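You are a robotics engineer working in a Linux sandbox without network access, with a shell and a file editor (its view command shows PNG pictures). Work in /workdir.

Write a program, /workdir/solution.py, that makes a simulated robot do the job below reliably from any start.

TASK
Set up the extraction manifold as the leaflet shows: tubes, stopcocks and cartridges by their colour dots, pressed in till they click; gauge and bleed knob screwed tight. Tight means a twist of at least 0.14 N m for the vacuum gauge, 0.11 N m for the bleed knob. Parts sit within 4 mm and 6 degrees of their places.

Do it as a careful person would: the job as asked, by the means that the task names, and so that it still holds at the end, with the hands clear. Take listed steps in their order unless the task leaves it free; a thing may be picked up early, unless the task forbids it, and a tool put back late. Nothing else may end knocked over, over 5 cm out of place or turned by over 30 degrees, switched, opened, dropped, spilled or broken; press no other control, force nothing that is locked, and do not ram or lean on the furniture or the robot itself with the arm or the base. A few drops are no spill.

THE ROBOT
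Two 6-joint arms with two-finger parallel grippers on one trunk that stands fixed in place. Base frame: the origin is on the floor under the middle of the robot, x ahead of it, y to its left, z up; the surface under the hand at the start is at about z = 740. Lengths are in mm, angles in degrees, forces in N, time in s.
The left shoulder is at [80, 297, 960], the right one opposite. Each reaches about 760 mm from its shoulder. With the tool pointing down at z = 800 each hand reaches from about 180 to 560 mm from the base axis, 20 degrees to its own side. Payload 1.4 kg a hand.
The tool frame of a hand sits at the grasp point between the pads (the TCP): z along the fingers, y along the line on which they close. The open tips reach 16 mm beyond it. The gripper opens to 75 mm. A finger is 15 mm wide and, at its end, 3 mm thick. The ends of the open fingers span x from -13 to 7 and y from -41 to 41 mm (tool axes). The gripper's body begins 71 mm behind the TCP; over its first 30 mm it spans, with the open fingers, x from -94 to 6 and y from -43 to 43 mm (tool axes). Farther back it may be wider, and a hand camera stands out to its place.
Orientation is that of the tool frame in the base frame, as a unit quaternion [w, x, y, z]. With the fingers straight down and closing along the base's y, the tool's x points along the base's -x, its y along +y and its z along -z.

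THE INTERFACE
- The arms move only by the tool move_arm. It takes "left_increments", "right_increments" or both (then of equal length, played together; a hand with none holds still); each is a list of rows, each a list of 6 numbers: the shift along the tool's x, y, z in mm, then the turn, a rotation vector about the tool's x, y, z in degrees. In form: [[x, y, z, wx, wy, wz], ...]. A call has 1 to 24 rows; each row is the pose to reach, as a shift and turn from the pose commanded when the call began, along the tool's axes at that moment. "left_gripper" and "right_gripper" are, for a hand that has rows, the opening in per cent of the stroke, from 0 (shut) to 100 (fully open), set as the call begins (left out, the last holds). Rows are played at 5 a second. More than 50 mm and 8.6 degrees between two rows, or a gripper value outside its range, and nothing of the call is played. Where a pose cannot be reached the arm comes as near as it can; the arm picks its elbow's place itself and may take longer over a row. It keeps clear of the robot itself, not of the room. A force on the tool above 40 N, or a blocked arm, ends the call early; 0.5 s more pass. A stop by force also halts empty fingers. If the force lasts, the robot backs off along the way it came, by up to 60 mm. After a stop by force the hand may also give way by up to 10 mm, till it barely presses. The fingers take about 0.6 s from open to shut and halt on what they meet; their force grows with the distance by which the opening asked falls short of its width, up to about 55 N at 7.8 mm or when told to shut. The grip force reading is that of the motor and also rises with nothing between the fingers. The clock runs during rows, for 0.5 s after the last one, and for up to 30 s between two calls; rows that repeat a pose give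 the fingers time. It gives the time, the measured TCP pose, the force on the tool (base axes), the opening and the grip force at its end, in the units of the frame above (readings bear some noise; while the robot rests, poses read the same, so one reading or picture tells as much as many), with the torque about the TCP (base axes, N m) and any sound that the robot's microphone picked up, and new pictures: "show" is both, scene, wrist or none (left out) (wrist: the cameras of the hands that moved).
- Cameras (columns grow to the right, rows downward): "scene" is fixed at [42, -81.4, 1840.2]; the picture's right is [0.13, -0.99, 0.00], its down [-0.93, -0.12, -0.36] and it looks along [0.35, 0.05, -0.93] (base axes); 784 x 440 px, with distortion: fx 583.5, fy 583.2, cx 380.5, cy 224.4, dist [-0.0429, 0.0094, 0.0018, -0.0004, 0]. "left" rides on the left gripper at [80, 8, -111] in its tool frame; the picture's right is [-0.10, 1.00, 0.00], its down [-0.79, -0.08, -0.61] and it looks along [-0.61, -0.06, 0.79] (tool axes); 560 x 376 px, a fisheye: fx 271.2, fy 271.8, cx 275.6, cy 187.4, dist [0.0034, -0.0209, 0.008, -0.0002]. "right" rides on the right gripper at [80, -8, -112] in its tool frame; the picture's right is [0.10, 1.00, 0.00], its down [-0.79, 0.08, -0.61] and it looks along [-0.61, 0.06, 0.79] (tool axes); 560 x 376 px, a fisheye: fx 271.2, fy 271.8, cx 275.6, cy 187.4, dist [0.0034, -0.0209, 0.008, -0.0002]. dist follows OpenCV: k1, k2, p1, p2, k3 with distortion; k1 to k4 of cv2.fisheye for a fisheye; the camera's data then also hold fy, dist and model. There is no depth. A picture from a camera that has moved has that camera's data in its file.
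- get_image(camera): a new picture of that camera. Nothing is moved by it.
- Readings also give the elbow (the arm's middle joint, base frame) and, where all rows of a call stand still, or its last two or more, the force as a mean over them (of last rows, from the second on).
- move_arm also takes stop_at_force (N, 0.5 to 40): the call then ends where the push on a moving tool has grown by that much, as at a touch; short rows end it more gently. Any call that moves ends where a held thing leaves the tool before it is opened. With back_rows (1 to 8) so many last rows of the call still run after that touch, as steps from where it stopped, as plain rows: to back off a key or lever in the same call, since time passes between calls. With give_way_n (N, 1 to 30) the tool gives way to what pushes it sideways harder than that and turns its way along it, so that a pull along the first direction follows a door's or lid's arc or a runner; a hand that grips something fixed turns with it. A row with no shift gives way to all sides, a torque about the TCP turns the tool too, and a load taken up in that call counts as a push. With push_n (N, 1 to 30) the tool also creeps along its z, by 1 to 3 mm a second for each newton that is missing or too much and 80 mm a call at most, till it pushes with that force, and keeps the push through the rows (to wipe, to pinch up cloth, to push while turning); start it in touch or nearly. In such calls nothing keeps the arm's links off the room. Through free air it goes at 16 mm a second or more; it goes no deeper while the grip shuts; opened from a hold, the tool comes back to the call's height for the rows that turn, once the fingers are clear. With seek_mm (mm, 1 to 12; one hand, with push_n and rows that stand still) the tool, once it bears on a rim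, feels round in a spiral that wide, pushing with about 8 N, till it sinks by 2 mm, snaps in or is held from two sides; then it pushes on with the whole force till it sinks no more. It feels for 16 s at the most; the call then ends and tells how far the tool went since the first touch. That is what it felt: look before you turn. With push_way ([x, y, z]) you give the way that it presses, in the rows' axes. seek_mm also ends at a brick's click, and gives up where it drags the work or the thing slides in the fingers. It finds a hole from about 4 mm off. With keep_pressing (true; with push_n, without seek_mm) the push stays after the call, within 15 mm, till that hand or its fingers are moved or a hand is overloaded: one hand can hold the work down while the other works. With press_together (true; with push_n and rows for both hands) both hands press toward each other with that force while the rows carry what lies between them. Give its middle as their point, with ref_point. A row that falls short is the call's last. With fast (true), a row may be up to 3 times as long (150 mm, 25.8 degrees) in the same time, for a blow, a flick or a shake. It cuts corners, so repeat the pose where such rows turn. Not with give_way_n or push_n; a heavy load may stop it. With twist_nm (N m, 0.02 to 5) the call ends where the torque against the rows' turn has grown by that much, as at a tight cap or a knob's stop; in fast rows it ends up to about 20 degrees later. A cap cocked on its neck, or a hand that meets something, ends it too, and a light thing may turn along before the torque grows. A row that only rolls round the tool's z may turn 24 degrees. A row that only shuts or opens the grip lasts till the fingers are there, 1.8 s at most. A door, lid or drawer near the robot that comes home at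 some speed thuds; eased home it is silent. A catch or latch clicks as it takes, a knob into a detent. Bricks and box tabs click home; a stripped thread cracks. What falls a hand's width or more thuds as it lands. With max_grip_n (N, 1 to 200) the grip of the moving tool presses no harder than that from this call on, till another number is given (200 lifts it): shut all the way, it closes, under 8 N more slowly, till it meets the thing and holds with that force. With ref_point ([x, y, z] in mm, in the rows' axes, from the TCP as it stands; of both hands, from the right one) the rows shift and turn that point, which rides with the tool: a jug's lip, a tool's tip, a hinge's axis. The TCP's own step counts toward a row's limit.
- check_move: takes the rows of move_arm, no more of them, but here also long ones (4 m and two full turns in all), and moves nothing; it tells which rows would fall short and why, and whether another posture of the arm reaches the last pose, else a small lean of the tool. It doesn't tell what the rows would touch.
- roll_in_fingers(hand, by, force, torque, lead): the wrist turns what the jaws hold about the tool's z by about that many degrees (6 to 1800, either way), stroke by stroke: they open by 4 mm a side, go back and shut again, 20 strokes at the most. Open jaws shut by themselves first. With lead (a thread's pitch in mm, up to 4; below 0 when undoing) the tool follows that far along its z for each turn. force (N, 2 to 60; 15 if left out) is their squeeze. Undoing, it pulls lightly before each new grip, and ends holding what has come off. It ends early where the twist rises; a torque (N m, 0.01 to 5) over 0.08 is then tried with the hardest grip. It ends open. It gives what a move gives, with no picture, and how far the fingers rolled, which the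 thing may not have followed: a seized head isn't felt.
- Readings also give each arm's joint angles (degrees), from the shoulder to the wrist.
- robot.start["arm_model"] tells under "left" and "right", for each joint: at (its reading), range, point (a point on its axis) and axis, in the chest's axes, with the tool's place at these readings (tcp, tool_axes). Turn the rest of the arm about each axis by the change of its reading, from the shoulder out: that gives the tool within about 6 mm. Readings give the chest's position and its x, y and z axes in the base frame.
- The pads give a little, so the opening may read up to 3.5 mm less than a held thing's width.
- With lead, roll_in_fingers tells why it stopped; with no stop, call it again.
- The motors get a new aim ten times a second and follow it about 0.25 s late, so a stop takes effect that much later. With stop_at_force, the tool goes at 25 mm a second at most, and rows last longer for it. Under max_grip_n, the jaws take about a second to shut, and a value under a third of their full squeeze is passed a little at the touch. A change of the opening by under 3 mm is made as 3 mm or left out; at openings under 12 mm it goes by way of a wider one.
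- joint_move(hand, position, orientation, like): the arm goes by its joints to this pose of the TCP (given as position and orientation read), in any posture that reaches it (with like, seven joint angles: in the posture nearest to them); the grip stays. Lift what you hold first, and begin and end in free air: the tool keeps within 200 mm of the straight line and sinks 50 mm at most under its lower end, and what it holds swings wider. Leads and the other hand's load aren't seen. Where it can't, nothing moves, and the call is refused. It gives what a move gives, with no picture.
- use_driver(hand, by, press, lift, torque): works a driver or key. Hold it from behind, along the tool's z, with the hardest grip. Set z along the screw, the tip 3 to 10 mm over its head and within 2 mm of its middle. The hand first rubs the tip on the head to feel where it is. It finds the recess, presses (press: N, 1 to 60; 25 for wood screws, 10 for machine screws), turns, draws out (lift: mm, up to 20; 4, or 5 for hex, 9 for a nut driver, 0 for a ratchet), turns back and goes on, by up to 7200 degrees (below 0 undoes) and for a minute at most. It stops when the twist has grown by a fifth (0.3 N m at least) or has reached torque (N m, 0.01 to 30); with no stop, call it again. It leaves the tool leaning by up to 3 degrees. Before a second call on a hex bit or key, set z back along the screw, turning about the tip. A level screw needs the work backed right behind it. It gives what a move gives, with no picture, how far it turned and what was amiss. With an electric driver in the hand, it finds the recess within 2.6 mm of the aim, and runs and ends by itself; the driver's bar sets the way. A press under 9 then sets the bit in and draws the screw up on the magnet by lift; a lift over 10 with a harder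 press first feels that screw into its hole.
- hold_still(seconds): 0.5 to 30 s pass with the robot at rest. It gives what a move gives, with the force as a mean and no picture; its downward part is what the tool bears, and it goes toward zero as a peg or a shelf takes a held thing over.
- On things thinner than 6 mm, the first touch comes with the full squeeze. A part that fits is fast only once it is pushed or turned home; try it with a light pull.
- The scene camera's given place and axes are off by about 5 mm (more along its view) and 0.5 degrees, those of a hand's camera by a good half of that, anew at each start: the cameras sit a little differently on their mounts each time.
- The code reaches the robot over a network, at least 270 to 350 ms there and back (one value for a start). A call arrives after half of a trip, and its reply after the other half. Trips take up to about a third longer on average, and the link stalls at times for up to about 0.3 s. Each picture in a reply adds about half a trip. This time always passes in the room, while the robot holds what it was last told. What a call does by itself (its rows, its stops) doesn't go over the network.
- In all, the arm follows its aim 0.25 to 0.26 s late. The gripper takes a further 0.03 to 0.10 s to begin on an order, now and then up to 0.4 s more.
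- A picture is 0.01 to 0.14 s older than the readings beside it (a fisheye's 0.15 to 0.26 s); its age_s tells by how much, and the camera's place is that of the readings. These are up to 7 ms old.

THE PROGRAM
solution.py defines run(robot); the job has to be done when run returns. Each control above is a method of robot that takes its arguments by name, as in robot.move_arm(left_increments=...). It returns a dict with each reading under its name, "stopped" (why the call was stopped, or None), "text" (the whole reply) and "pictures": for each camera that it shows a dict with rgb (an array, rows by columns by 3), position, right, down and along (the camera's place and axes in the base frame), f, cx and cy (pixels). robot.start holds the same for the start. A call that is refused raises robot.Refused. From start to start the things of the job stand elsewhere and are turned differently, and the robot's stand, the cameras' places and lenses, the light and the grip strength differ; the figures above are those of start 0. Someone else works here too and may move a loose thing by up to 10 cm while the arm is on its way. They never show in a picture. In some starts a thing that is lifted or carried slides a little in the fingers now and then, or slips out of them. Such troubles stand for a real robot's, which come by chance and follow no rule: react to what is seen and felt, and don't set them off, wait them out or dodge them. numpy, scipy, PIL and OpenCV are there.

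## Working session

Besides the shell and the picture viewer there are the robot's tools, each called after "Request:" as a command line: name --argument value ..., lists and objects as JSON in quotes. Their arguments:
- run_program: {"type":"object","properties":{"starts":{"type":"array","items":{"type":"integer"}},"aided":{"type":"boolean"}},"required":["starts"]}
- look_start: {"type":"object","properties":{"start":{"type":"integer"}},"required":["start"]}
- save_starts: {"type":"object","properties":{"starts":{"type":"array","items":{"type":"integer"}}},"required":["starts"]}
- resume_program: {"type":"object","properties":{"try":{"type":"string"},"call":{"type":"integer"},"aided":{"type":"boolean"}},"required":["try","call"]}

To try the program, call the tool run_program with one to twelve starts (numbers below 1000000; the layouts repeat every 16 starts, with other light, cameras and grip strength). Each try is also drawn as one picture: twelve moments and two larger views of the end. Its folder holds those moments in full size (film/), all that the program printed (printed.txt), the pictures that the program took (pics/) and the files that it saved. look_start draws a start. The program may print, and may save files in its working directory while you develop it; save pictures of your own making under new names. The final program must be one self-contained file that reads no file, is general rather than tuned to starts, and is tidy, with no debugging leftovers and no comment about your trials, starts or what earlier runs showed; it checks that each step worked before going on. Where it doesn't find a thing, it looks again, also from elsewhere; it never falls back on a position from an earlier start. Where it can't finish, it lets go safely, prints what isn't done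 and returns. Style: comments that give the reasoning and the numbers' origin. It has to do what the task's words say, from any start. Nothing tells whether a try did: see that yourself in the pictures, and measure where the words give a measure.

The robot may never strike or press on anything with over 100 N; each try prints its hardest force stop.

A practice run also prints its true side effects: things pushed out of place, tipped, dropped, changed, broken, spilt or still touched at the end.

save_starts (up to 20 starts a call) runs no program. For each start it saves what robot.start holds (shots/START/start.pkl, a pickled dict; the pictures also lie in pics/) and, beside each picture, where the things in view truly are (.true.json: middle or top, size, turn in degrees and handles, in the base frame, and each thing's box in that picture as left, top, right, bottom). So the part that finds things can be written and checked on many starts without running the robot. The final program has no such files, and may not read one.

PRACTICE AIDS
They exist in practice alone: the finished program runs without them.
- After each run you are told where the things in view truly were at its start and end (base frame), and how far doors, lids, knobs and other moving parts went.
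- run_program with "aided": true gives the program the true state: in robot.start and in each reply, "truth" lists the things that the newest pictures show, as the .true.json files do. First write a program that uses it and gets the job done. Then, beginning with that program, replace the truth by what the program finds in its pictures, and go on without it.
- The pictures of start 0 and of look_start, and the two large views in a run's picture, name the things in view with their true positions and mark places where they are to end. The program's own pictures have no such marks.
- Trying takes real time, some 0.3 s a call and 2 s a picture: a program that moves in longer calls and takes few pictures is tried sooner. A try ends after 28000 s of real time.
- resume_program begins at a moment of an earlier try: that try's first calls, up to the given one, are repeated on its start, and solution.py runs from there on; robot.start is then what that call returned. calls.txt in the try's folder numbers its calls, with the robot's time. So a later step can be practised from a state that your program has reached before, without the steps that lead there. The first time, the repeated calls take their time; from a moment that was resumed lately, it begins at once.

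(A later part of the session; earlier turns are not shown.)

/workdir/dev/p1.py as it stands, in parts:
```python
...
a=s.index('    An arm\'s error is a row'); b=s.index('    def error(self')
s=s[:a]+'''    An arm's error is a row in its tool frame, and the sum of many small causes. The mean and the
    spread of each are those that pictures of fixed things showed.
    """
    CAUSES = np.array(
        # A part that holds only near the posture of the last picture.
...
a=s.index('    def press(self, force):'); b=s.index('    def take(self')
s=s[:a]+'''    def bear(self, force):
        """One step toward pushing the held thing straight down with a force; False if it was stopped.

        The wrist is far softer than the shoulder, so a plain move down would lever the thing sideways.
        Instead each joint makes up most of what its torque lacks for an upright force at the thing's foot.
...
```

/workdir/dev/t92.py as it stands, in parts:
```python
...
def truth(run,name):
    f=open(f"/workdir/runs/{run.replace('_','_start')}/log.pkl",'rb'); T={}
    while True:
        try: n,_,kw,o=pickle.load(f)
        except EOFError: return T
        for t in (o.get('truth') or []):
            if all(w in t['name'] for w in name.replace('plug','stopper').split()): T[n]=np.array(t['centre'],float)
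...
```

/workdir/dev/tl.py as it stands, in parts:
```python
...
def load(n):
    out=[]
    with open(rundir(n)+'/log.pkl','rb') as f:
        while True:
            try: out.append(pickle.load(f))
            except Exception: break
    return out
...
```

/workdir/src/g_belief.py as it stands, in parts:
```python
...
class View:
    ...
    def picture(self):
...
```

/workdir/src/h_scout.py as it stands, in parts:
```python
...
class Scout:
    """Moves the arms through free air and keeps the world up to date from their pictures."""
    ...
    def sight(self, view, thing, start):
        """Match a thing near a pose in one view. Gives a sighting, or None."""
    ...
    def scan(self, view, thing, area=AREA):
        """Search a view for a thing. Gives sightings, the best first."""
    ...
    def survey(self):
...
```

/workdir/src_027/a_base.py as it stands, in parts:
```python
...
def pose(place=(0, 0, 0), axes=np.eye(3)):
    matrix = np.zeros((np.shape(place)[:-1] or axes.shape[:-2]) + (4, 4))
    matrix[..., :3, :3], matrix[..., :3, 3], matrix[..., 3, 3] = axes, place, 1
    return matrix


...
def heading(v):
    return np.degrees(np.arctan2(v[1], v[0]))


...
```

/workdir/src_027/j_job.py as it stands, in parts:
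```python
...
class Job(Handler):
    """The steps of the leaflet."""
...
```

```bash
cd /workdir/dev; cat ../src/g_belief.py; cat lib.py
```

```text
# ---------------------------------------------------------------- where the hands truly are

class Belief:
    """A Kalman filter over the errors of the arms' readings and of the things' places.

    An arm's error is a row in its tool frame, and the sum of many small causes. The mean and the
    spread of each are those that pictures of fixed things showed.
    """
    CAUSES = np.array(
        # A part that holds only near the posture of the last picture.
        [(0, 0.6)] * 3 + [(0, 0.08)] * 3
        # Offsets of the joints.
        + [(0, 0.8), (0, 0.4), (0, 0.4), (0, 2.3), (0, 1.6), (0, 2.0)]
        # The hand's weight bends the shoulder and two joints of the wrist, and takes up the play of these two.
        + [(0.14, 0.06), (0.35, 0.2), (0.35, 0.4), (0.13, 0.1), (0.13, 0.1)]
        # The shoulder sits a little off and leans back, and each link sits a little off on the one before.
        + [(0, 4), (0, 4), (-2.2, 4), (0, 0.2), (-0.97, 0.45), (0, 0.1)] + ([(0, 0.7)] * 3 + [(0, 0.11)] * 3) * 7)
    MASS_CENTRE = np.array([-OFFSET, 0, -130])

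    def __init__(self, world):
        self.world = world
        self.anchors = dict.fromkeys(HANDS, np.zeros(6))
        sizes = [len(self.CAUSES)] * 2 + [6] * len(world.things)
        ends = np.cumsum(sizes)
        self.slots = {key: np.arange(end - size, end) for key, size, end in zip([*HANDS, *world.things], sizes, ends)}
        self.mean, self.covariance = np.zeros(ends[-1]), np.eye(ends[-1])
        for hand in HANDS:
            self.mean[self.slots[hand]] = np.divide(*self.CAUSES.T)

    def nearness(self, hand, joints):
        return np.exp(-0.5 * (np.linalg.norm(joints - self.anchors[hand]) / 30) ** 2)

    def terms(self, hand, joints):
        """What each cause, at the size of its spread, does to the tool at these joints."""
        frames, slopes = links(hand, joints), joint_slopes(hand, joints)
        down = -frames[6][2, :3]
        weight = np.r_[np.degrees(down), np.cross(self.MASS_CENTRE, down)] @ slopes / 100
        columns = [np.eye(6) * self.nearness(hand, joints), slopes, (slopes * weight)[:, [1, 3, 4]],
                   (slopes * np.tanh(10 * weight))[:, 3:5]]
        for T in inverse(frames[6]) @ np.array([pose(shoulder(hand))] + frames):
            axes = T[:3, :3]
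            columns.append(np.block([[axes, np.radians(np.cross(T[:3, 3], axes.T)).T], [0 * axes, axes]]))
        return np.hstack(columns) * self.CAUSES[:, 1]

    def error(self, hand, joints):
        return from_row(self.terms(hand, joints) @ self.mean[self.slots[hand]])

    def spread(self, key, joints=None):
        """The spread of a thing's row, or of a hand's at these joints."""
        terms = np.eye(6) if joints is None else self.terms(key, joints)
        return np.sqrt(np.diag(terms @ self.covariance[np.ix_(self.slots[key], self.slots[key])] @ terms.T))

    def loosen(self, key, spread, kept=1.0):
        """Add doubt to a thing's place, or to the local part of a hand's; keep a share of the old."""
        slot = self.slots[key][:6]
        self.mean[slot] *= kept
        self.covariance[slot] *= kept
        self.covariance[:, slot] *= kept
        self.covariance[slot, slot] += np.square(spread)

    def arrive(self, hand, joints):
        """Move the local part to a new posture; friction renews a little of it even in the same."""
        kept = 0.8 * self.nearness(hand, joints)
        self.loosen(hand, np.sqrt(1 - kept ** 2), kept)
        self.anchors[hand] = joints

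    def learn(self, hand, joints, fit, seen):
        """Take in what a fit says about the hand and the things seen, each with its number in it."""
        numbers = [0, *seen.values()]
        cells = np.concatenate([6 * k + np.arange(6) for k in numbers])
        spreads = np.concatenate([fit.spreads[k] for k in numbers])
        # Taking the fit's own prior out again leaves what the picture alone has told.
        certainty = np.linalg.inv(fit.covariance[np.ix_(cells, cells)])
        pull, certainty = certainty @ fit.rows.ravel()[cells], certainty - np.eye(len(cells))
        terms = np.zeros((len(cells), len(self.mean)))
        terms[:6, self.slots[hand]] = self.terms(hand, joints)
        for row, thing in enumerate(seen, 1):
            terms[6 * row + np.arange(6), self.slots[thing]] = 1
        terms /= spreads[:, None]
        cross = self.covariance @ terms.T
        gain = cross @ np.linalg.inv(np.eye(len(cells)) + certainty @ terms @ cross)
        self.mean += gain @ pull
        self.covariance -= gain @ certainty @ cross.T
        self.covariance = (self.covariance + self.covariance.T) / 2
        for thing in self.world.placed():
            if thing.seat is None:
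                self.world.put(thing, nudged(thing.pose, self.mean[self.slots[thing]] * (1, 1, 1, 1, 1, not thing.is_round())))
            self.mean[self.slots[thing]] = 0


class View:
    """A hand's picture with the readings that belong to it."""

    def __init__(self, arm, data):
        self.arm, self.data, self.gap = arm, data, arm.gap
        arm.sense(Picture(data).place @ inverse(arm.given_mount))
        self.read, self.joints = arm.trailing(arm.lag) @ arm.read, arm.joints
        self.load, self.hold = arm.load, arm.hold

    @functools.lru_cache(maxsize=4)
    def picture(self):
        picture, view = Picture(self.data), inverse(self.arm.mount)
        for front, side in itertools.product((False, True), (1, -1)):
            finger = (FINGER + (0, self.gap / 2, 0))[(FINGER[:, 0] > 7) | (not front)] * (1, side, 1)
            for part in (finger[finger[:, 2] > -31], finger[finger[:, 2] < -29]):
                picture.hide(apply(view, part), front)
        picture.hide(apply(view, BODY), True)
        return picture

    def tool(self):
        return self.read @ self.arm.belief.error(self.arm.hand, self.joints)

    def camera(self):
        return self.tool() @ self.arm.mount


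class Arm:
    """One arm, moved by true poses: what the belief knows of its error is allowed for."""

    def __init__(self, robot, hand, belief):
        self.robot, self.hand, self.belief = robot, hand, belief
        self.load = self.hold = self.grasp = self.width = self.span = None
        self.refuge, self.heard, self.joints, self.lag = 0.0, '', np.zeros(6), 0.0
        self.note(robot.start)
        self.aim = self.read
        self.mount = self.given_mount = inverse(self.read) @ Picture(robot.start['pictures'][hand]).place

    def sense(self, read):
        """Take in a reading of the pose. No weight loads the first joint, so the arm trails its motor by its play."""
        joints = posture(self.hand, read)
        self.read, self.joints, self.lag = read, joints, np.clip(self.lag + joints[0] - self.joints[0], -PLAY, PLAY)

    def trailing(self, lag):
        return spun(2, -SIDE[self.hand] * lag, shoulder(self.hand)) @ pose(-shoulder(self.hand))

    def note(self, reply):
        quaternion = np.roll(reply[self.hand + '_orientation'], -1)
        self.sense(pose(reply[self.hand + '_position'], Rotation.from_quat(quaternion).as_matrix()))
        self.gap = reply[self.hand + '_finger_gap']
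        self.force = np.array(reply[self.hand + '_wrist_force'])
        self.torque = np.array(reply[self.hand + '_ft_torque'])
        self.stopped, self.text = reply.get('stopped'), reply.get('text', '')
        self.heard += self.text.partition('heard')[2]

    def place(self):
        return self.trailing(self.lag) @ self.read @ self.belief.error(self.hand, self.joints)

    def view(self):
        return View(self, self.robot.get_image(camera=self.hand)['pictures'][self.hand])

    def calibrate(self, views):
        """Find the camera's place on the hand from the open fingers, the one sharp thing in a mean."""
        picture = Picture({**views[0].data, 'rgb': np.mean([view.data['rgb'] for view in views], 0)})
        fit = Fit(picture, pose(), self.given_mount, [0] * 6)
        if fit.add(finger_outline(), pose(), [2.5, 2.5, 3, 0.3, 0.3, 0.3], held=True):
            self.mount = inverse(fit.view(1))

    def play(self, rows, opening=None, **options):
        """One call of move_arm; False if it was stopped. `aim` keeps count of the commanded pose."""
        if opening is not None:
            options[self.hand + '_gripper'] = float(np.clip(100 * opening / STROKE, 0, 100))
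        try:
            self.note(self.robot.move_arm(**{self.hand + '_increments': np.round(rows, 3).tolist()}, **options))
        except self.robot.Refused as refusal:
            raise Trouble(f'a move was refused: {refusal}') from refusal
        short = 'out of reach' in self.text
        if short or self.stopped and 'stop_at_force' not in options:
            self.aim = self.read
        else:
            # A touch leaves the aim on the rows' line, as far as the tool got.
            way, got = rows[-1][:3], to_row(inverse(self.aim) @ self.read)[:3]
            self.aim = self.aim @ from_row(rows[-1] * (np.clip(way @ got / (way @ way + 1e-6), 0, 1) if self.stopped else 1))
        if self.load and self.gap < self.width - PAD_GIVE:
            raise Trouble(f'the {self.lose().name} slipped out')
        if short:
            raise Trouble(f'the {self.hand} arm falls short')
        return not self.stopped

    def follow(self, poses, trust=1.0, wait=False, **options):
        """Go through true poses; False if stopped.

        Friction leaves the hand about 1 mm behind its aim. Going on the same way the lag stays, so
        the rows count from the reading (trust 1); going to and fro they count from the aim (0).
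        """
        self.aim = self.aim @ from_row(trust * to_row(inverse(self.aim) @ self.read))
        for first in range(0, len(poses), 23):
            # A first row that stands still lasts until the fingers are there.
            joints, lag, last = self.joints - self.lag * np.eye(6)[0], self.lag, np.zeros(6)
            rows = [last] * (wait and not first)
            for T in poses[first:first + 23]:
                swing = joints[0]
                for _ in range(2):
                    joints = np.clip(posture(self.hand, T @ inverse(self.belief.error(self.hand, joints))), *RANGES.T)
                # To swing the arm at all, its motor first has to cross the play.
                lag = np.clip(lag + 4 * (joints[0] - swing), -PLAY, PLAY)
                step = to_row(inverse(self.aim @ from_row(last)) @ self.trailing(-lag) @ links(self.hand, joints)[6])
                last = to_row(from_row(last) @ from_row(within_a_row(step)))
                rows.append(last)
            if not self.play(rows, **options):
                return False
        return True

    def line(self, T, step=8.0, **options):
        start = self.place()
        row = to_row(inverse(start) @ T)
        count = int(max(np.linalg.norm(row[:3]), 3 * np.linalg.norm(row[3:])) / step) + 1
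        return self.follow([start @ from_row(row * (k + 1) / count) for k in range(count)], **options)

    def swing(self, end, **options):
        """A straight move of the joints that starts and ends softly."""
        start = posture(self.hand, self.place())
        length, angle = sweep(self.hand, start, end)
        count = int(max(length / 26, angle / 5)) + 3
        shares = (1 - np.cos(np.pi * np.arange(1, count + 1) / count)) / 2
        if not self.follow([links(self.hand, start + (end - start) * share)[6] for share in shares], 0.4, **options):
            raise Trouble(f'the {self.hand} arm was stopped on its way')

    def grip(self, opening, **options):
        self.play(np.zeros((1, 6)), opening, **options)

    def relax(self):
        """Take off what the hand still presses with."""
        if apart(self.aim, self.read)[0] > 2:
            self.follow([self.place()] * int(apart(self.aim, self.read)[1] / 8 + 1), 0)

    def bear(self, force):
        """One step toward pushing the held thing straight down with a force; False if it was stopped.

        The wrist is far softer than the shoulder, so a plain move down would lever the thing sideways.
        Instead each joint makes up most of what its torque lacks for an upright force at the thing's foot.
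        """
        back, joints = self.read[:3, :3].T, posture(self.hand, self.aim)
        wanted = force * back @ EZ
        lack = np.r_[back @ self.force - wanted, 1000 * back @ self.torque - np.cross(self.hold[:3, 3], wanted)]
        joints = np.clip(joints + 0.8 * stretch(self.hand, self.joints, lack), *RANGES.T)
        # An aim 120 mm or 25 degrees from the hand counts as a blocked arm, and the robot drops it.
        excess = max(1, *np.divide(apart(self.read, links(self.hand, joints)[6]), (114, 23.5)))
        joints = self.joints + (joints - self.joints) / excess
        return self.play([within_a_row(to_row(inverse(self.aim) @ links(self.hand, joints)[6]))] * 2)

    def press(self, most, rim=np.inf):
        """Press the held thing down, harder by steps and one more after it has snapped, and ease off. True if it has.

        It is given up on if three light pushes have not got its foot below the height `rim`.
        """
        start, self.heard = (self.place() @ self.hold)[:3, 3], ''
        for force in range(8, most + 1, 3):
            snapped, stopped = 'snap' in self.heard, not self.bear(force)
            # The links bend, so the readings sink by 0.3 to 0.8 mm a newton; more means that it has slid off.
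            foot = (self.place() @ self.hold)[:3, 3]
            slid = np.hypot(*(foot - start)[:2]) > 7 + 0.35 * force or start[2] - foot[2] > 10 + 0.8 * force
            if snapped or stopped or slid or force > 11 and foot[2] + 0.3 * self.force[2] > rim:
                break
        for _ in range(6):
            if self.force[2] > 3:
                self.bear(max(self.force[2] - 14, -2))
        return 'snap' in self.heard

    def take(self, thing, hold, width, span):
        """Note that a thing is in the hand: its pose there, its width between the pads and at its widest."""
        self.load, self.hold, self.grasp, self.width, self.span = thing, hold, hold, width, span
        thing.holder, thing.seat, thing.vouched = self, None, False

    def lose(self):
        """Note that the held thing is no longer in the hand."""
        thing, self.load = self.load, None
        thing.pose, thing.holder, thing.astray = self.place() @ self.hold, None, True
        return thing

    def withdraw(self):
        """Straight up to the height at which the last travel ended, which is in free air."""
        rise, self.refuge = self.refuge - self.place()[2, 3], 0.0
        if rise > 5:
            self.relax()
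            self.line(raised(self.place(), rise))
import glob
for f in sorted(glob.glob('/workdir/src/*.py')): exec(compile(open(f).read(),f,'exec'))
import tl, pickle
from tl import load, pics, montage, survey, truth0, rundir
def tcp(r,hand): return pose(r[hand+'_position'],Rotation.from_quat(np.roll(r[hand+'_orientation'],-1)).as_matrix())
def drawfit(fit,sc=2,im=None):
    p=fit.picture
    if im is None:
        im=p.rgb.copy(); im[p.hidden>0]=im[p.hidden>0]*.6+np.array([60,0,0])
        im=cv2.resize(im,None,fx=sc,fy=sc,interpolation=cv2.INTER_CUBIC)
    for k,it in enumerate(fit.items,1):
        e=fit.visible(k)
        for u in p.project(apply(fit.view(k),e[:,POINT])): cv2.circle(im,tuple(np.round(((u+.5)*sc-.5)*4).astype(int)),4,(255,0,255),-1,cv2.LINE_AA,2)
    return im
```

```bash
cd /workdir/dev; nproc; cat > sv.py <<'E'
# replay the survey's tour of a logged run offline
from lib import *
import time,sys
np.set_printoptions(precision=1,suppress=True,linewidth=200)
class Done(Exception): pass
class Replay:
    class Refused(Exception): pass
    def __init__(s,run):
        s.L=[]
        with open('/workdir/runs/'+run.replace('_','_start')+'/log.pkl','rb') as f:
            while len(s.L)<60:
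                try: n,name,kw,o=pickle.load(f)
                except EOFError: break
                for p in o.get('pictures',{}).values(): p['rgb']=cv2.imdecode(np.frombuffer(p['rgb'],np.uint8),1)
                s.L.append((name,o))
        s.start=s.L[0][1]; s.i=1; s.n=0
    def move_arm(s,**k):
        if s.L[s.i][0]=='move_arm': s.i+=1
        return [o for n,o in s.L[:s.i] if n!='get_image'][-1]
    def get_image(s,**k):
        s.n+=1
        if s.n>20: raise Done()
        while s.L[s.i][0]!='get_image': s.i+=1
        s.i+=1; return s.L[s.i-1][1]
VIEWS=[]
_tour=Scout.tour
def tour(s,*a): VIEWS[:]=_tour(s,*a); return list(VIEWS)
Scout.tour=tour
def look_at(s,*a): raise Done()
Scout.look_at=look_at
def surveyed(run):
    j=Job(Replay(run))
    try: j.survey()
    except Done: pass
    return j,list(VIEWS)
E
cat > t100.py <<'E'
from sv import *
for run in sys.argv[1:]:
    t0=time.time(); j,V=surveyed(run); w=j.world; t=w.leaflet; print(run,'old',t.pose[:2,3],round(heading(t.pose[:,0]),1),f'{time.time()-t0:.0f}s'); t0=time.time()
    t.pose=None
    S=sorted([s for v in V for s in j.scan(v,t)[:2]],key=lambda s:-s.merit)[:8]; t1=time.time()
    for s in S:
        row=list(filter(None,(j.sight(v,t,s.start) for v in V)))
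        print('  ',s.pose[:2,3],round(heading(s.pose[:,0]),1),f'{s.merit:.0f}',len(row),f'{sum(r.rank for r in row):.0f}')
    print(f'{t1-t0:.0f}s {time.time()-t1:.0f}s')
ims=[v.picture().rgb[::-1,::-1,::-1] for v in (V[8],V[9],V[17],V[18])]
cv2.imwrite('/workdir/v/a.png',np.vstack([np.hstack(ims[:2]),np.hstack(ims[2:])]))
E
export OMP_NUM_THREADS=1; python t100.py 027_67 029_12 > o1.txt & python t100.py 029_10 029_3; wait; cat o1.txt
```

```text
2
029_10 old [726.8 -26.6] -96.5 23s
   [730.3 -37.7] -95.4 58 19 340
   [735.6 -14.6] -97.5 54 19 340
   [727.7 -26.5] -96.6 53 19 388
   [728.1 -17.5] -98.0 47 19 330
   [726.6 -23.9] -96.8 46 19 393
   [727.7 -12.2] -96.9 40 19 346
   [611.2  -9. ] -93.1 33 3 17
   [743.  116.4] -96.3 24 16 155
8s 3s
029_3 old [ 583.8 -183.7] -89.4 21s
   [ 721.6 -125.7] -89.8 43 13 188
   [ 701.1 -141.3] -85.0 40 17 366
   [ 699.2 -145.3] -84.8 37 17 373
   [ 702.4 -139.8] -85.4 35 17 359
   [ 698.4 -149.3] -84.2 35 17 344
   [ 696.8 -140.4] -85.0 29 17 360
   [687.8  10. ] -85.6 29 14 225
   [ 703.1 -129.4] -90.0 28 16 333
8s 2s
027_67 old [ 702.4 -138.9] -84.6 25s
   [ 699.8 -126.2] -85.0 41 16 339
   [ 722.5 -123.3] -89.2 40 15 218
   [ 699.8 -135.1] -85.8 39 16 323
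   [ 581.5 -176.2] -90.0 34 6 39
   [ 706.4 -128.1] -87.2 33 16 332
   [ 700. -142.] -84.9 32 17 340
   [691.7   0.7] -84.5 32 13 114
   [ 703.3 -139.2] -84.8 29 17 333
9s 3s
029_12 old [ 678.2 -118.4] -87.8 24s
   [ 672.9 -129.1] -86.8 36 15 180
   [ 676.2 -119.5] -89.0 35 17 229
   [ 679.2 -106.7] -88.0 26 17 214
   [ 678.9 -114.4] -88.1 26 18 213
   [675.2  26.5] -88.9 26 13 168
   [529.6 -84.7] -87.8 25 12 50
   [674.2 -20.4] -88.8 24 13 73
   [672.4  25.5] -88.1 23 13 168
7s 2s
```

View /workdir/v/a.png

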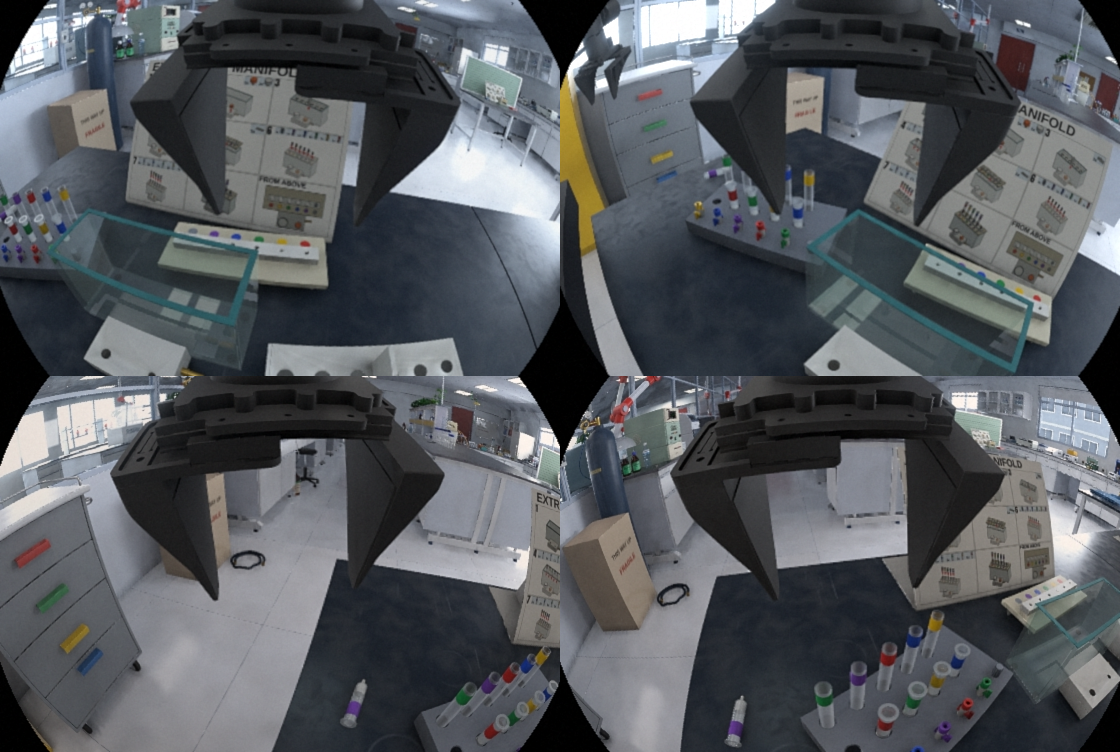

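```bash
cd /workdir; cat src/f_plan.py
```

```text
# ---------------------------------------------------------------- planning grips

# Round parts: the width between the pads, the width to open for, and places to hold them: the
# height in the part, how far beyond the TCP it lies (the tips end at 16), and a cost.
ROUND_GRIPS = {'tube': (16, 16, ((90, 7, 0), (93, 9, 1), (70, 5, 2), (88, 11, 3), (50, 11, 4), (75, 13, 6))),
               'cartridge': (15.6, 21, ((45, 6, 0), (36, 8, 1), (70, 4, 4), (45, 11, 3), (58, 11, 4), (25, 11, 4),
                                        (45, 13, 6), (68, 13, 7))),
               'stopcock': (12, 12, ((29, 7, 0), (31, 11, 3), (32, 13, 6), (31, 14.5, 8), (31, 16, 11))),
               'plug': (11.4, 11.4, ((20, 9, 0), (21, 12, 3), (17, 14, 6), (17, 16, 9))),
               'gauge': (42, 42, ((30, 4, 0), (30, 9, 1), (37, 4, 2), (34, 11, 3))),
               'knob': (26, 26, ((22, 8, 0), (25, 9, 1), (22, 11, 2), (18, 11, 3)))}
# The fingers open by twice the hand's usual miss on each side, at the least.
SLACK = 3.0
# Costs rank plans by their risk: an easy carry has about 7, and a stop on the way adds this much.
STOPOVER = 12.0


@functools.cache
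def grips(kind):
    """All grips on a kind of thing, each with the tool's pose in the thing's frame.

    Grips that end in the same hold share their key: those that differ by a spin of a round thing,
    and those that are tilted against the lid's bar, which squares itself to the pads.
    """
    if kind == 'rack':
        rows = [(azimuth, lean, 0, 0, 97, 4, width, width + 8, 8 * (width > 6) + abs(lean - 15) / 30)
                for azimuth, width in ((90, 6), (270, 6), (0, 30), (180, 30)) for lean in range(-60, 76, 5)]
    elif kind == 'lid':
        rows = [(azimuth, lean, tilt, x, 32 + tip_drop(lean, 9) + 0.28 * abs(tilt), 9, 24, 34 - abs(tilt) / 2.5,
                 (x / 12) ** 2 + abs(lean) / 15 + abs(tilt))
                for azimuth in (0, 180) for lean in range(-20, 56, 5) for x in (0, -12, 12, -24, 24) for tilt in (0, -7, 7, -14, 14)]
    else:
        width, span, places = ROUND_GRIPS[kind]
        # A stopcock has ten flats, and may turn in the fingers unless two of them meet the pads.
        rows = [(azimuth, lean, tilt, 0, height, beyond, width, span + abs(tilt) / 3,
                 cost + min(abs(lean - 20) / 15, 4) + abs(tilt) / 4)
                for lean in range(-180, 180, 5) for height, beyond, cost in places
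                for tilt in (range(-30, 31, 10) if kind in VALVE_HOLES and abs(lean) < 75
                             else (0, -13, 13) if kind in ('tube', 'cartridge') and beyond > 12 else [0])
                for azimuth in range(0, 360, 36 if kind == 'stopcock' else 10)]
    azimuth, lean, tilt, x, height, beyond, width, span, cost = np.array(rows, float).T
    axes = turn(2, azimuth) @ turn(0, tilt) @ turn(1, 180 - lean)
    key = np.arange(len(rows)) // (36 if kind in SPINNING else 5 if kind == 'lid' else 1)
    return SimpleNamespace(frame=pose(np.column_stack([x, 0 * x, height]), axes) @ pose(np.outer(-beyond, EZ)),
                           lean=lean, tilt=tilt, height=height, firm=beyond <= 12, width=width, span=span, cost=cost, key=key)


def tip_drop(lean, beyond):
    """How far the tips' lowest corner is under a point on the tool's axis."""
    return 7.5 * abs(np.sin(np.radians(lean))) + (16 - beyond) * np.cos(np.radians(lean))


def clearance(hand, joints, gap, solids, load=None, within=25.0):
    """How far the arm, and the balls of its load in the tool's frame, are from the solids."""
    frames = links(hand, joints)
    parts = [(frames[6], part) for part in (*hand_balls(hand, round(gap)), load) if part is not None]
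    for T, part in parts + [(frames[k], part) for k, part in ARM_BALLS.items()]:
        gaps = solids.distance(apply(T, part[:, :3]), max(within, 0) + part[:, 3].max() + 1)
        within = min(within, (gaps - part[:, 3]).min())
    return within


def rough_clearance(hand, poses, gaps, solids):
    """The same for many tool poses at once, from the hand's corners alone."""
    corners = [(7.5, 2.7, 16), (-7, 2.7, 16), (7.5, 13, -24), (-39, 13, -24), (-23, 6.5, -4), (-58, 26, -47), (7.5, 26, -47)]
    fixed = [(x, y, z, 3) for x in (-94, -44, 6) for y in (-43, 0, 43) for z in (-62, -92) if x == -94 or y and z == -62]
    fixed = np.array(fixed + [(-OFFSET, 0, -180, 38), (84, -8 * SIDE[hand], -117, 26)])
    fingers = corners + np.outer(gaps / 2, EY)[:, None]
    points = np.concatenate([fingers, fingers * (1, -1, 1), np.tile(fixed[:, :3], (len(poses), 1, 1))], 1)
    points = points @ poses[:, :3, :3].transpose(0, 2, 1) + poses[:, None, :3, 3]
    radii = np.r_[np.zeros(2 * len(corners)), fixed[:, 3]]
    return np.min([(solids.distance(points[:, some].reshape(-1, 3), 8 + radii[some].max()).reshape(len(poses), -1)
                    - radii[some]).min(1) for some in (radii < 5, radii > 5)], 0).clip(max=8)


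def strain(joints):
    """A cost for postures near the joints' ends; the last 8 degrees may be needed to make up for the arm's error."""
    twisted, left = np.abs(joints[..., 5]) + np.abs(joints[..., 4] - 90), leeway(joints)
    return (4 * np.maximum(0, 1 - left / 20) ** 2 + np.maximum(0, 8 - left)).sum(-1) + twisted / 60


def tightness(room):
    return 20 / (np.maximum(room, -1.9) + 2)


class Site:
    """A pose in which a thing is taken or put, and the grips that a hand can use there.

    The pose is given in the frame of the seat, if there is one; the thing sits `depth` deep in it.
    """

    def __init__(self, world, thing, seat, local, depth=0.0):
        self.thing, self.seat, self.local, self.depth = thing, seat, local, depth
        self.at, self.lift = self.place(), max(depth + 15, 30)
        self.others, self.own = world.obstacles([thing]), Solids(thing.solids(self.at))
        self.table, self.bad_luck, self.guesses, self.checked = grips(thing.kind), world.bad_luck, {}, {}
        self.usable = self.table.firm | (seat is not world.lid)
        if thing is world.lid and self.at[2, 2] > 0.997:
            self.usable = self.table.tilt == 0

    def place(self):
        return self.local if self.seat is None else self.seat.pose @ self.local

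    def hover(self, frame):
        """The height over a grip from which the tips are well above the thing."""
        return max(self.lift, self.own.high[:, 2].max() + 14 - apply(self.at @ frame, (0, 0, 16))[2])

    def awkward(self, poses):
        return 8 * np.abs(poses[..., 2, 1]) + self.bad_luck(poses)

    def guess(self, hand):
        """A hopeful cost of each grip, from the joints and the hand's corners."""
        if hand not in self.guesses:
            _, slope, rise = (self.at[2, :3] @ self.table.frame[:, :3, :3]).T
            some = np.flatnonzero((rise < -0.25) & (np.abs(slope) < 0.52) & self.usable)
            poses = self.at @ self.table.frame[some]
            low, high = posture(hand, poses), posture(hand, raised(poses, self.lift))
            able = np.minimum(leeway(low), leeway(high)).min(1) > 3
            some, costs = some[able], np.full(len(slope), np.inf)
            if len(some):
                room = rough_clearance(hand, poses[able], self.table.span[some] + 2 * SLACK, self.others)
                costs[some] = (np.where(room > 0.8, tightness(room), np.inf) + strain(low[able]) + strain(high[able]) / 2
                               + self.awkward(poses[able]) + self.table.cost[some] / 2)
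            self.guesses[hand] = costs.reshape(self.table.key[-1] + 1, -1)
        return self.guesses[hand]

    def cost(self, hand, frame, gap, least=0.8):
        """The cost of the open hand's way straight down to a grip; endless if it has less room than asked."""
        heights = [height for height in (0, 8, 18, 30, 50, 75, 100) if height < self.hover(frame) - 4]
        way = posture(hand, pose(np.outer(heights + [self.hover(frame)], EZ)) @ self.at @ frame)
        room = 8.0 if leeway(way).min() > 1.5 + least else -np.inf
        for joints in way:
            if room < least or clearance(hand, joints, gap, self.own, within=2) < least:
                return np.inf
            room = clearance(hand, joints, gap, self.others, within=room)
        cost = tightness(room) + strain(way[0]) + strain(way[-1]) / 2 + self.awkward(self.at @ frame)
        if self.seat is None:
            eye = apply(links(hand, way[-1])[6], camera_place(hand))
            cost += 3 * screened((self.own.low.min(0) + self.own.high.max(0))[None] / 2, eye, self.others, -2, 25)[0]
        return cost if room >= least else np.inf

    def best(self, hand, key):
        """The cost and number of the best grip with this key."""
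        if (hand, key) not in self.checked:
            guesses, best = self.guess(hand)[key], (np.inf, 0)
            for k in np.argsort(guesses)[:8]:
                if guesses[k] < best[0] - 0.5:
                    number = key * len(guesses) + k
                    cost = self.cost(hand, self.table.frame[number], self.table.span[number] + 2 * SLACK)
                    best = min(best, (cost + self.table.cost[number] / 2, number))
            self.checked[hand, key] = best
        return self.checked[hand, key]

    def opening(self, hand, frame, span):
        """As wide as the fingers can open here without coming much nearer to anything."""
        narrow = self.cost(hand, frame, span + 2 * SLACK, -1.5)
        wider = [span + 2 * slack for slack in (8, 6, 4.5)]
        return next((gap for gap in wider if self.cost(hand, frame, gap, -1.5) < narrow + 0.7), span + 2 * SLACK)

    def spin_for(self, hand, hold, span):
        """The cost and the spin of the best way to put the thing here as it now lies in the hand."""
        spins = spun(2, np.arange(0, 360 if self.thing.kind in SPINNING else 1, 5.0))
        poses = self.at @ spins @ inverse(hold)
        joints, gap, best = posture(hand, poses), span + 2 * SLACK, (np.inf, 0)
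        guesses = (tightness(rough_clearance(hand, poses, np.full(len(poses), gap), self.others)) + 1.5 * strain(joints)
                   + self.awkward(poses) + np.where(leeway(joints).min(1) > 0, 0, np.inf))
        for k in np.argsort(guesses):
            if guesses[k] < best[0] - 0.3:
                best = min(best, (self.cost(hand, spins[k] @ inverse(hold), gap, -1.5), k))
        return best[0], spins[best[1]]


def transfer(start, end):
    """The best way to carry a thing from one site to another in one grip: cost, hand, grip's number."""
    guesses = np.array([start.guess(hand).min(1) + end.guess(hand).min(1) for hand in HANDS])
    best = np.inf, HANDS[0], 0
    for count, cell in enumerate(np.argsort(guesses, axis=None)[:120]):
        # The longer the search has gone on, the more a grip must promise to be worth a check.
        if guesses.flat[cell] >= best[0] - count / 8:
            break
        hand, key = HANDS[cell // guesses.shape[1]], cell % guesses.shape[1]
        cost, number = start.best(hand, key)
        if cost < best[0]:
            best = min(best, (cost + end.best(hand, key)[0], hand, number))
    return best


def rough_grip(site):
    """Any pinch at all of a small thing that no proper grip reaches: hand, tool's pose in the thing, opening."""
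    solids, ranked = site.thing.solids(site.at), []
    azimuth, lean, tilt, aside, beyond = np.array(list(itertools.product(
        range(0, 360, 10), range(-45, 76, 8), range(-40, 41, 10), (0, -4, 4), (5, 9, 13))), float).T
    axes, middle = turn(2, azimuth) @ turn(0, tilt) @ turn(1, 180 - lean), solids[0][0][:3, 3]
    reach = axes[:, :, 1] @ (skin(solids)[:, :3] - middle).T
    gaps = np.minimum(np.ptp(reach, axis=1) + 2 * SLACK, STROKE)
    poses = pose(middle) @ pose(axes=axes) @ pose(np.column_stack([aside, (reach.min(1) + reach.max(1)) / 2, -beyond]))
    # Closing pads turn a thing square to themselves, unless they meet it nearly end on.
    costs = 12 * (axes[:, :, 1] @ site.at[:3, 2]) ** 2 + np.abs(aside) + beyond ** 2 / 20 + site.awkward(poses)
    for hand in HANDS:
        joints = posture(hand, poses)
        some = np.flatnonzero(np.minimum(leeway(joints), leeway(posture(hand, raised(poses, site.lift)))).min(1) > 2)
        room = rough_clearance(hand, poses[some], gaps[some], site.others) if len(some) else np.zeros(0)
        ranked += [(cost, hand, k) for cost, k, free in zip(costs[some] + tightness(room) + strain(joints[some]), some, room) if free > 0]
    for _, hand, k in sorted(ranked)[:1500]:
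        if np.isfinite(site.cost(hand, inverse(site.at) @ poses[k], gaps[k], 0)):
            return hand, inverse(site.at) @ poses[k], gaps[k]
    raise Impasse(f'no hand gets at the {site.thing.name}')


def best_stroke(site):
    """The grip from which a hand turns a valve part farthest: hand, tool's pose in the part, angle."""
    table, ranked = site.table, []
    usable = (table.lean % 10 == 0) & (np.abs(table.lean - 15) < 50) & (table.tilt == 0)
    for hand, key in itertools.product(HANDS, np.unique(table.key[usable & np.isin(table.height, (25, 30))])):
        costs, frames = site.guess(hand)[key].copy(), table.frame[table.key == key]
        gap = table.span[table.key == key][0] + 2 * SLACK
        for k in np.flatnonzero(np.isfinite(costs)):
            if clearance(hand, posture(hand, site.at @ frames[k]), gap, site.others, within=5) < 3.5:
                costs[k] = np.inf
        for k in np.flatnonzero(np.isfinite(costs)):
            worst = np.maximum.accumulate(costs[k - np.arange(15)])
            # Gripping and letting go take as long as turning by 60 degrees and back.
            merits = 100 * np.arange(15) / (np.arange(15) + 6) - 1.5 * worst - 20 * frames[k][2, 0] ** 2
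            ranked.append((merits.max(), hand, frames[k], gap, 10 * merits.argmax()))
    for _, hand, frame_, gap, angle in sorted(ranked, key=lambda entry: -entry[0]):
        if angle >= 20 and np.isfinite([site.cost(hand, spun(2, -a) @ frame_, gap) for a in (0, angle)]).all():
            return hand, frame_, angle
    raise Trouble(f'no hand can turn the {site.thing.name}')


# ---------------------------------------------------------------- planning ways

# All joints but the first, with the hand drawn in and high over everything on the bench.
TUCKED = (5, 100, 55, 90, 0)


def cheapest_chain(costs, true_cost, rounds):
    """The cheapest chain from node 0 to node 1. The costs are hopes: only promising legs are checked."""
    checked = set()
    for _ in range(rounds):
        before = dijkstra(costs, indices=1, return_predecessors=True)[1]
        if before[0] < 0:
            break
        chain = [0]
        while chain[-1] != 1:
            chain.append(before[chain[-1]])
        fresh = [leg for leg in zip(chain, chain[1:]) if leg not in checked]
        if not fresh:
            return chain
        for leg in fresh:
            checked.add(leg)
            costs[leg] = costs[leg[::-1]] = true_cost(*leg)
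            if np.isinf(costs[leg]):
                break
    return None


def bench_room(world, thing):
    """A function that tells how far points of the bench are from other things and from its edges."""
    cells = np.stack(np.meshgrid(np.arange(*AREA[0], 4.0), np.arange(*AREA[1], 4.0), BENCH, indexing='ij'), -1)[:, :, 0]
    solids = Solids([s for t in world.placed([thing]) for s in t.solids()])
    room = np.min([solids.distance(cells.reshape(-1, 3) + height * EZ, 70) for height in (5, 25)], 0)
    # The bench is known to reach a little beyond where things stood on it.
    inside = np.minimum(cells[..., :2] - world.borders[0], world.borders[1] - cells[..., :2]).min(-1)
    room = np.minimum(room.reshape(cells.shape[:2]), np.minimum(inside + 40, cells[..., 0] - 195))

    def lookup(points):
        index = np.clip(np.rint((points[..., :2] - cells[0, 0, :2]) / 4).astype(int), 0, np.array(room.shape) - 1)
        return room[index[..., 0], index[..., 1]]

    return lookup


def footprint(thing, at):
    points = skin(thing.solids(at))[:, :2]
    return points[np.unique(np.rint(points / 12), axis=0, return_index=True)[1]]


def free_holes(world, thing):
    """Sites in the holes of the tray, and for a tube of the rack, in which nothing stands."""
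    rows = {'tube': ('tube', 'cartridge'), 'cartridge': ('tube', 'cartridge'), 'stopcock': ('stopcock',), 'plug': ('stopcock',)}
    holes = [(world.tray, (x, *TRAY_ROWS[row][:2]), TRAY_TOP) for row in rows.get(thing.kind, ())
             for x in TRAY_X[:5 + (row == 'stopcock')]]
    holes += [(world.rack, (x, 0, 4), RACK_TOP) for x in PORTS.values() if thing.kind == 'tube']
    taken = np.array([t.pose[:3, 3] for t in world.placed()])
    return [Site(world, thing, seat, spun(2, angle, place), rim - place[2]) for seat, place, rim in holes
            if np.linalg.norm(taken - apply(seat.pose, place), axis=1).min() > 10
            for angle in ([0] if thing.kind in SPINNING else range(0, 360, 90))]


def free_spots(world, thing):
    """Sites on the open bench: handy for the one arm, for the other, for both, and near the thing."""
    room, sites = bench_room(world, thing), []
    spots = np.stack(np.meshgrid(np.arange(220, 600, 15.0), np.arange(-600, 600, 15.0), BENCH), -1).reshape(-1, 3)
    awkward = [np.abs(np.linalg.norm((spots - shoulder(hand))[:, :2], axis=1) - 360) for hand in HANDS]
    wishes = awkward + [2 * np.maximum(*awkward), np.minimum(*awkward) + np.linalg.norm(spots - thing.pose[:3, 3], axis=1)]
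    for rest in RESTS.get(thing.kind, [pose()])[:2]:
        for angle in [0] if thing.kind in SPINNING and rest[2, 2] > 0.9 else range(0, 360, 30):
            free = room(spots[:, None, :2] + footprint(thing, spun(2, angle) @ rest)).min(1)
            for k in {np.argmin(wish + np.abs(spots[:, 1]) / 10 + 3000 / np.maximum(free, 0.1)) for wish in wishes}:
                if free[k] > 12:
                    sites.append(Site(world, thing, None, spun(2, angle, spots[k]) @ rest))
    return sites


def route(world, start, goals):
    """The first leg of the best chain of carries to one of the goals: hand, grip's number, site."""
    legs = {}

    def true_cost(a, b):
        if b != 1 and (a, b) not in legs:
            legs[a, b] = transfer(sites[a], sites[b])
        return 1 if b == 1 else legs[a, b][0] + STOPOVER

    # Node 1 stands for all goals. Stopovers are only looked at if no single carry is good enough.
    for stopovers in (False, True):
        sites = [start, start] + goals
        if stopovers:
            sites += free_holes(world, start.thing) + (free_spots(world, start.thing) if start.seat is None else [])
        guesses = np.array([np.concatenate([site.guess(hand).min(1) for hand in HANDS]) for site in sites])
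        costs = np.array([(guesses + row).min(1) for row in guesses]) + STOPOVER
        costs[1] = costs[:, 1] = [1 if site in goals else np.inf for site in sites]
        chain = cheapest_chain(costs, true_cost, 40)
        if chain and (stopovers or legs[0, chain[1]][0] < STOPOVER + 10):
            return *legs[0, chain[1]][1:], sites[chain[1]]
    return None


def drag_grips():
    """Ways to pull the lid along the bench: the tool's pose in the lid, whether it hooks, a cost."""
    for azimuth, x, lean, tilt in itertools.product((0, 180), (0, -45, 45, -95, 95), range(-20, 51, 10), (0, -12, 12, -22, 22)):
        axes = turn(2, azimuth) @ turn(0, tilt) @ turn(1, 180 - lean)
        place = x, 0, 31.5 + tip_drop(lean, 9) + 0.28 * abs(tilt)
        yield pose(place, axes) @ pose((0, 0, -9)), False, abs(x) / 30 + abs(lean) / 15 + abs(tilt) / 2
    # Open fingers hook behind the bar with the corners on the camera's side, which reaches farthest.
    for azimuth, x, lean in itertools.product((90, -90), (0, -20, 20), range(0, 56, 5)):
        corner = x, np.sign(azimuth) * (17 + 9 * np.tan(np.radians(lean))), 33
        yield tool_pose(corner, azimuth, lean) @ pose((-7.5, 0, -16)), True, 1 + abs(x) / 10 + (lean / 16) ** 2


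def best_drag(world, site):
    """A straight pull that brings the lid nearest to easy reach: hand, tool's pose in it, hook, shift."""
    room, foot = bench_room(world, site.thing), footprint(site.thing, site.at)
    least = min(10, room(foot).min() - 3)
    grid = np.stack(np.meshgrid(*[np.arange(-30, 31)] * 2, 0, indexing='ij'), -1)[:, :, 0]
    shifts = 10 * grid @ site.at[:3, :3].T
    free = room(shifts[:, :, None, :2] + foot).min(2) > least
    radius = np.min([np.linalg.norm((site.at[:3, 3] + shifts - shoulder(hand))[..., :2], axis=2) for hand in HANDS], 0)
    # What is left to do from each place; a place that only leads on to a good one counts as good too.
    left = np.where(free, np.maximum(radius - 420, 0), np.inf)
    for size in [(1, 3), (3, 1)] * 40:
        left = np.where(free, np.minimum(left, minimum_filter(left, size) + 2), np.inf)
    rays = np.arange(1, 26)[:, None] * spokes(24)[:, None]
    cells = tuple(np.rint(rays[..., k] + 30).astype(int) for k in (0, 1))
    shifts, gains, ranked = 10 * rays @ site.at[:3, :3].T, left[30, 30] - left[cells], []
    for hand, (frame_, hook, cost) in itertools.product(HANDS, drag_grips()):
        gap = 60 if hook else 32
        if leeway(posture(hand, site.at @ frame_)).min() > 3 and np.isfinite(site.cost(hand, frame_, gap, 0.5)):
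            joints = posture(hand, pose(shifts) @ site.at @ frame_)
            able = free[cells] & (leeway(joints).min(2) > 3)
            if hook:
                able &= unit(rays) @ unit(frame_[:3, 0] * (1, 1, 0)) > 0.95
            # A pull that misses the lid's middle tends to turn it.
            lever = np.abs(np.cross(frame_[:3, 3], unit(rays))[..., 2])
            merits = np.where(np.logical_and.accumulate(able, 1), gains, -np.inf)
            for ray, k in enumerate(merits.argmax(1)):
                if merits[ray, k] > 3:
                    ranked.append((merits[ray, k] - 5 * cost - lever[ray, k] / 3, hand, frame_, hook, gap, shifts[ray, k]))
    for _, hand, frame_, hook, gap, shift in sorted(ranked, key=lambda entry: -entry[0]):
        way = posture(hand, pose(np.outer(np.linspace(0, 1, 12), shift)) @ site.at @ frame_)
        if all(clearance(hand, joints, gap, site.others, within=4) > 3 for joints in way):
            return hand, frame_, hook, shift
    return None


def sweep(hand, start, end):
    """About how far the hand's outermost points go, and how far it turns, between two postures."""
    tools = [links(hand, start + (end - start) * share)[6] for share in np.linspace(0, 1, 5)]
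    corners = np.array([apply(T, [(0, 0, 16), (100, 0, -120), (-90, 0, -70)]) for T in tools])
    return (4 * np.linalg.norm(np.diff(corners, axis=0), axis=2).max(),
            4 * max(apart(A, B)[1] for A, B in zip(tools, tools[1:])))


def harm_of_a_fall(world, thing, hold):
    """A function of tool poses: how bad it is if the thing falls there. Worst is high up or over the tank."""
    large = [t for t in world.placed([world.leaflet]) if t.kind not in RESTS or t.seat]
    T, half, _ = block((-118, 118), (-45, 45), (0, TANK_RIM))
    solids = Solids(FURNITURE[:2] + [s for t in large for s in t.solids()] + [(world.tank.pose @ T, half, 0)])
    cells = np.moveaxis(np.mgrid[0:1000:8, -1000:1000:8], 0, -1)
    heights = maximum_filter(solids.top(cells) - BENCH, 7 if thing.kind in RESTS else 3)
    own = Solids(thing.solids(pose()))
    corners = apply(hold, list(itertools.product(*zip(own.low.min(0), own.high.max(0)))))

    def harm(poses):
        points = corners @ np.swapaxes(poses[..., :3, :3], -1, -2) + poses[..., None, :3, 3]
        index = np.clip(np.rint((points[..., :2] - cells[0, 0]) / 8).astype(int), 0, np.array(heights.shape) - 1)
        return 1.5 * ((points[..., 2].min(-1) - BENCH) / 100) ** 2 + heights[index[..., 0], index[..., 1]].max(-1) / 25

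    return harm


def find_way(hand, start, end, gap, solids, opening=None, load=None, harm=None):
    """Postures that lead from one to the other in straight joint moves, clear of the solids.

    The shortest chain through a few postures above both ends is tried; a leg that comes too near
    to something is struck out. The margin shrinks toward the ends, to what they have themselves.
    The fingers take their new opening as the last leg begins. A load goes low over the open bench
    where it can, as a person would carry glassware.
    """
    def room(joints, gaps):
        return min(clearance(hand, joints, some, solids, load, 50) for some in gaps)

    def spare(joints, gaps):
        place = links(hand, joints)[6][:3, 3]
        return room(joints, gaps) - min(margin, *[own - 1 + growth * np.linalg.norm(place - T[:3, 3]) for T, own in ends])

    def true_cost(a, b):
        length, share = sweep(hand, vias[a], vias[b])[0] + 1, 0.0
        while share < 1:
            gaps = [gap] if b != 1 or opening is None else [opening] + [gap] * bool(share * length < 60)
            free = spare(vias[a] + (vias[b] - vias[a]) * share, gaps)
            if free < 0:
                return np.inf
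            share += max(free, 5) / length
        return costs[a, b]

    ends = [(links(hand, joints)[6], room(joints, [some])) for joints, some in ((start, gap), (end, opening or gap))]
    high, low = [np.r_[joints[0], TUCKED] for joints in (start, end)], []
    for (T, _), height, back in itertools.product(ends, (35, 70, 120, 180, 250), (0, 0.6, 1.5)):
        inward = unit((shoulder(hand) - T[:3, 3]) * (1, 1, 0))
        high.append(posture(hand, pose(height * (EZ + back * inward)) @ T))
    lowest, highest = sorted(T[2, 3] + 15 for T, _ in ends)
    for share, level, radius in itertools.product((0, 0.5, 1), (lowest, highest + 10), (80, 170)) if harm else ():
        T = links(hand, start + (end - start) * share)[6]
        low += list(posture(hand, pose(radius * spokes(8, share) + (level - T[2, 3]) * EZ) @ T))
    random = np.random.default_rng(0)
    for nodes, margin, growth, extra in [(high + low, 22, 0.12, 0)] * bool(low) + [(high, 22, 0.12, 0), (high, 12, 0.12, 1), (high, 5, 0.02, 2)]:
        vias = np.vstack([nodes] + [nodes + random.normal(0, (6, 6, 6, 15, 15, 25), np.shape(nodes)) for _ in range(extra)])
        vias = np.vstack([start, end] + [via for via in np.clip(vias, LIMITS[:, 0] + 4, LIMITS[:, 1] - 4) if spare(via, [gap]) > 0])
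        costs = np.linalg.norm((vias[:, None] - vias) * (8, 8, 7, 4, 3, 2), axis=2) + 30
        if harm:
            poses = links(hand, np.moveaxis(np.linspace(vias[:, None], vias[None], 9), -1, 0))[6]
            harms = harm(poses)
            costs += 100 + (np.linalg.norm(np.diff(poses[..., :3, 3], axis=0), axis=-1) * (harms[1:] + harms[:-1]) / 2).sum(0)
        chain = cheapest_chain(costs, true_cost, 400)
        if chain:
            return vias[chain]
    raise Trouble('there is no free way for the arm')
```

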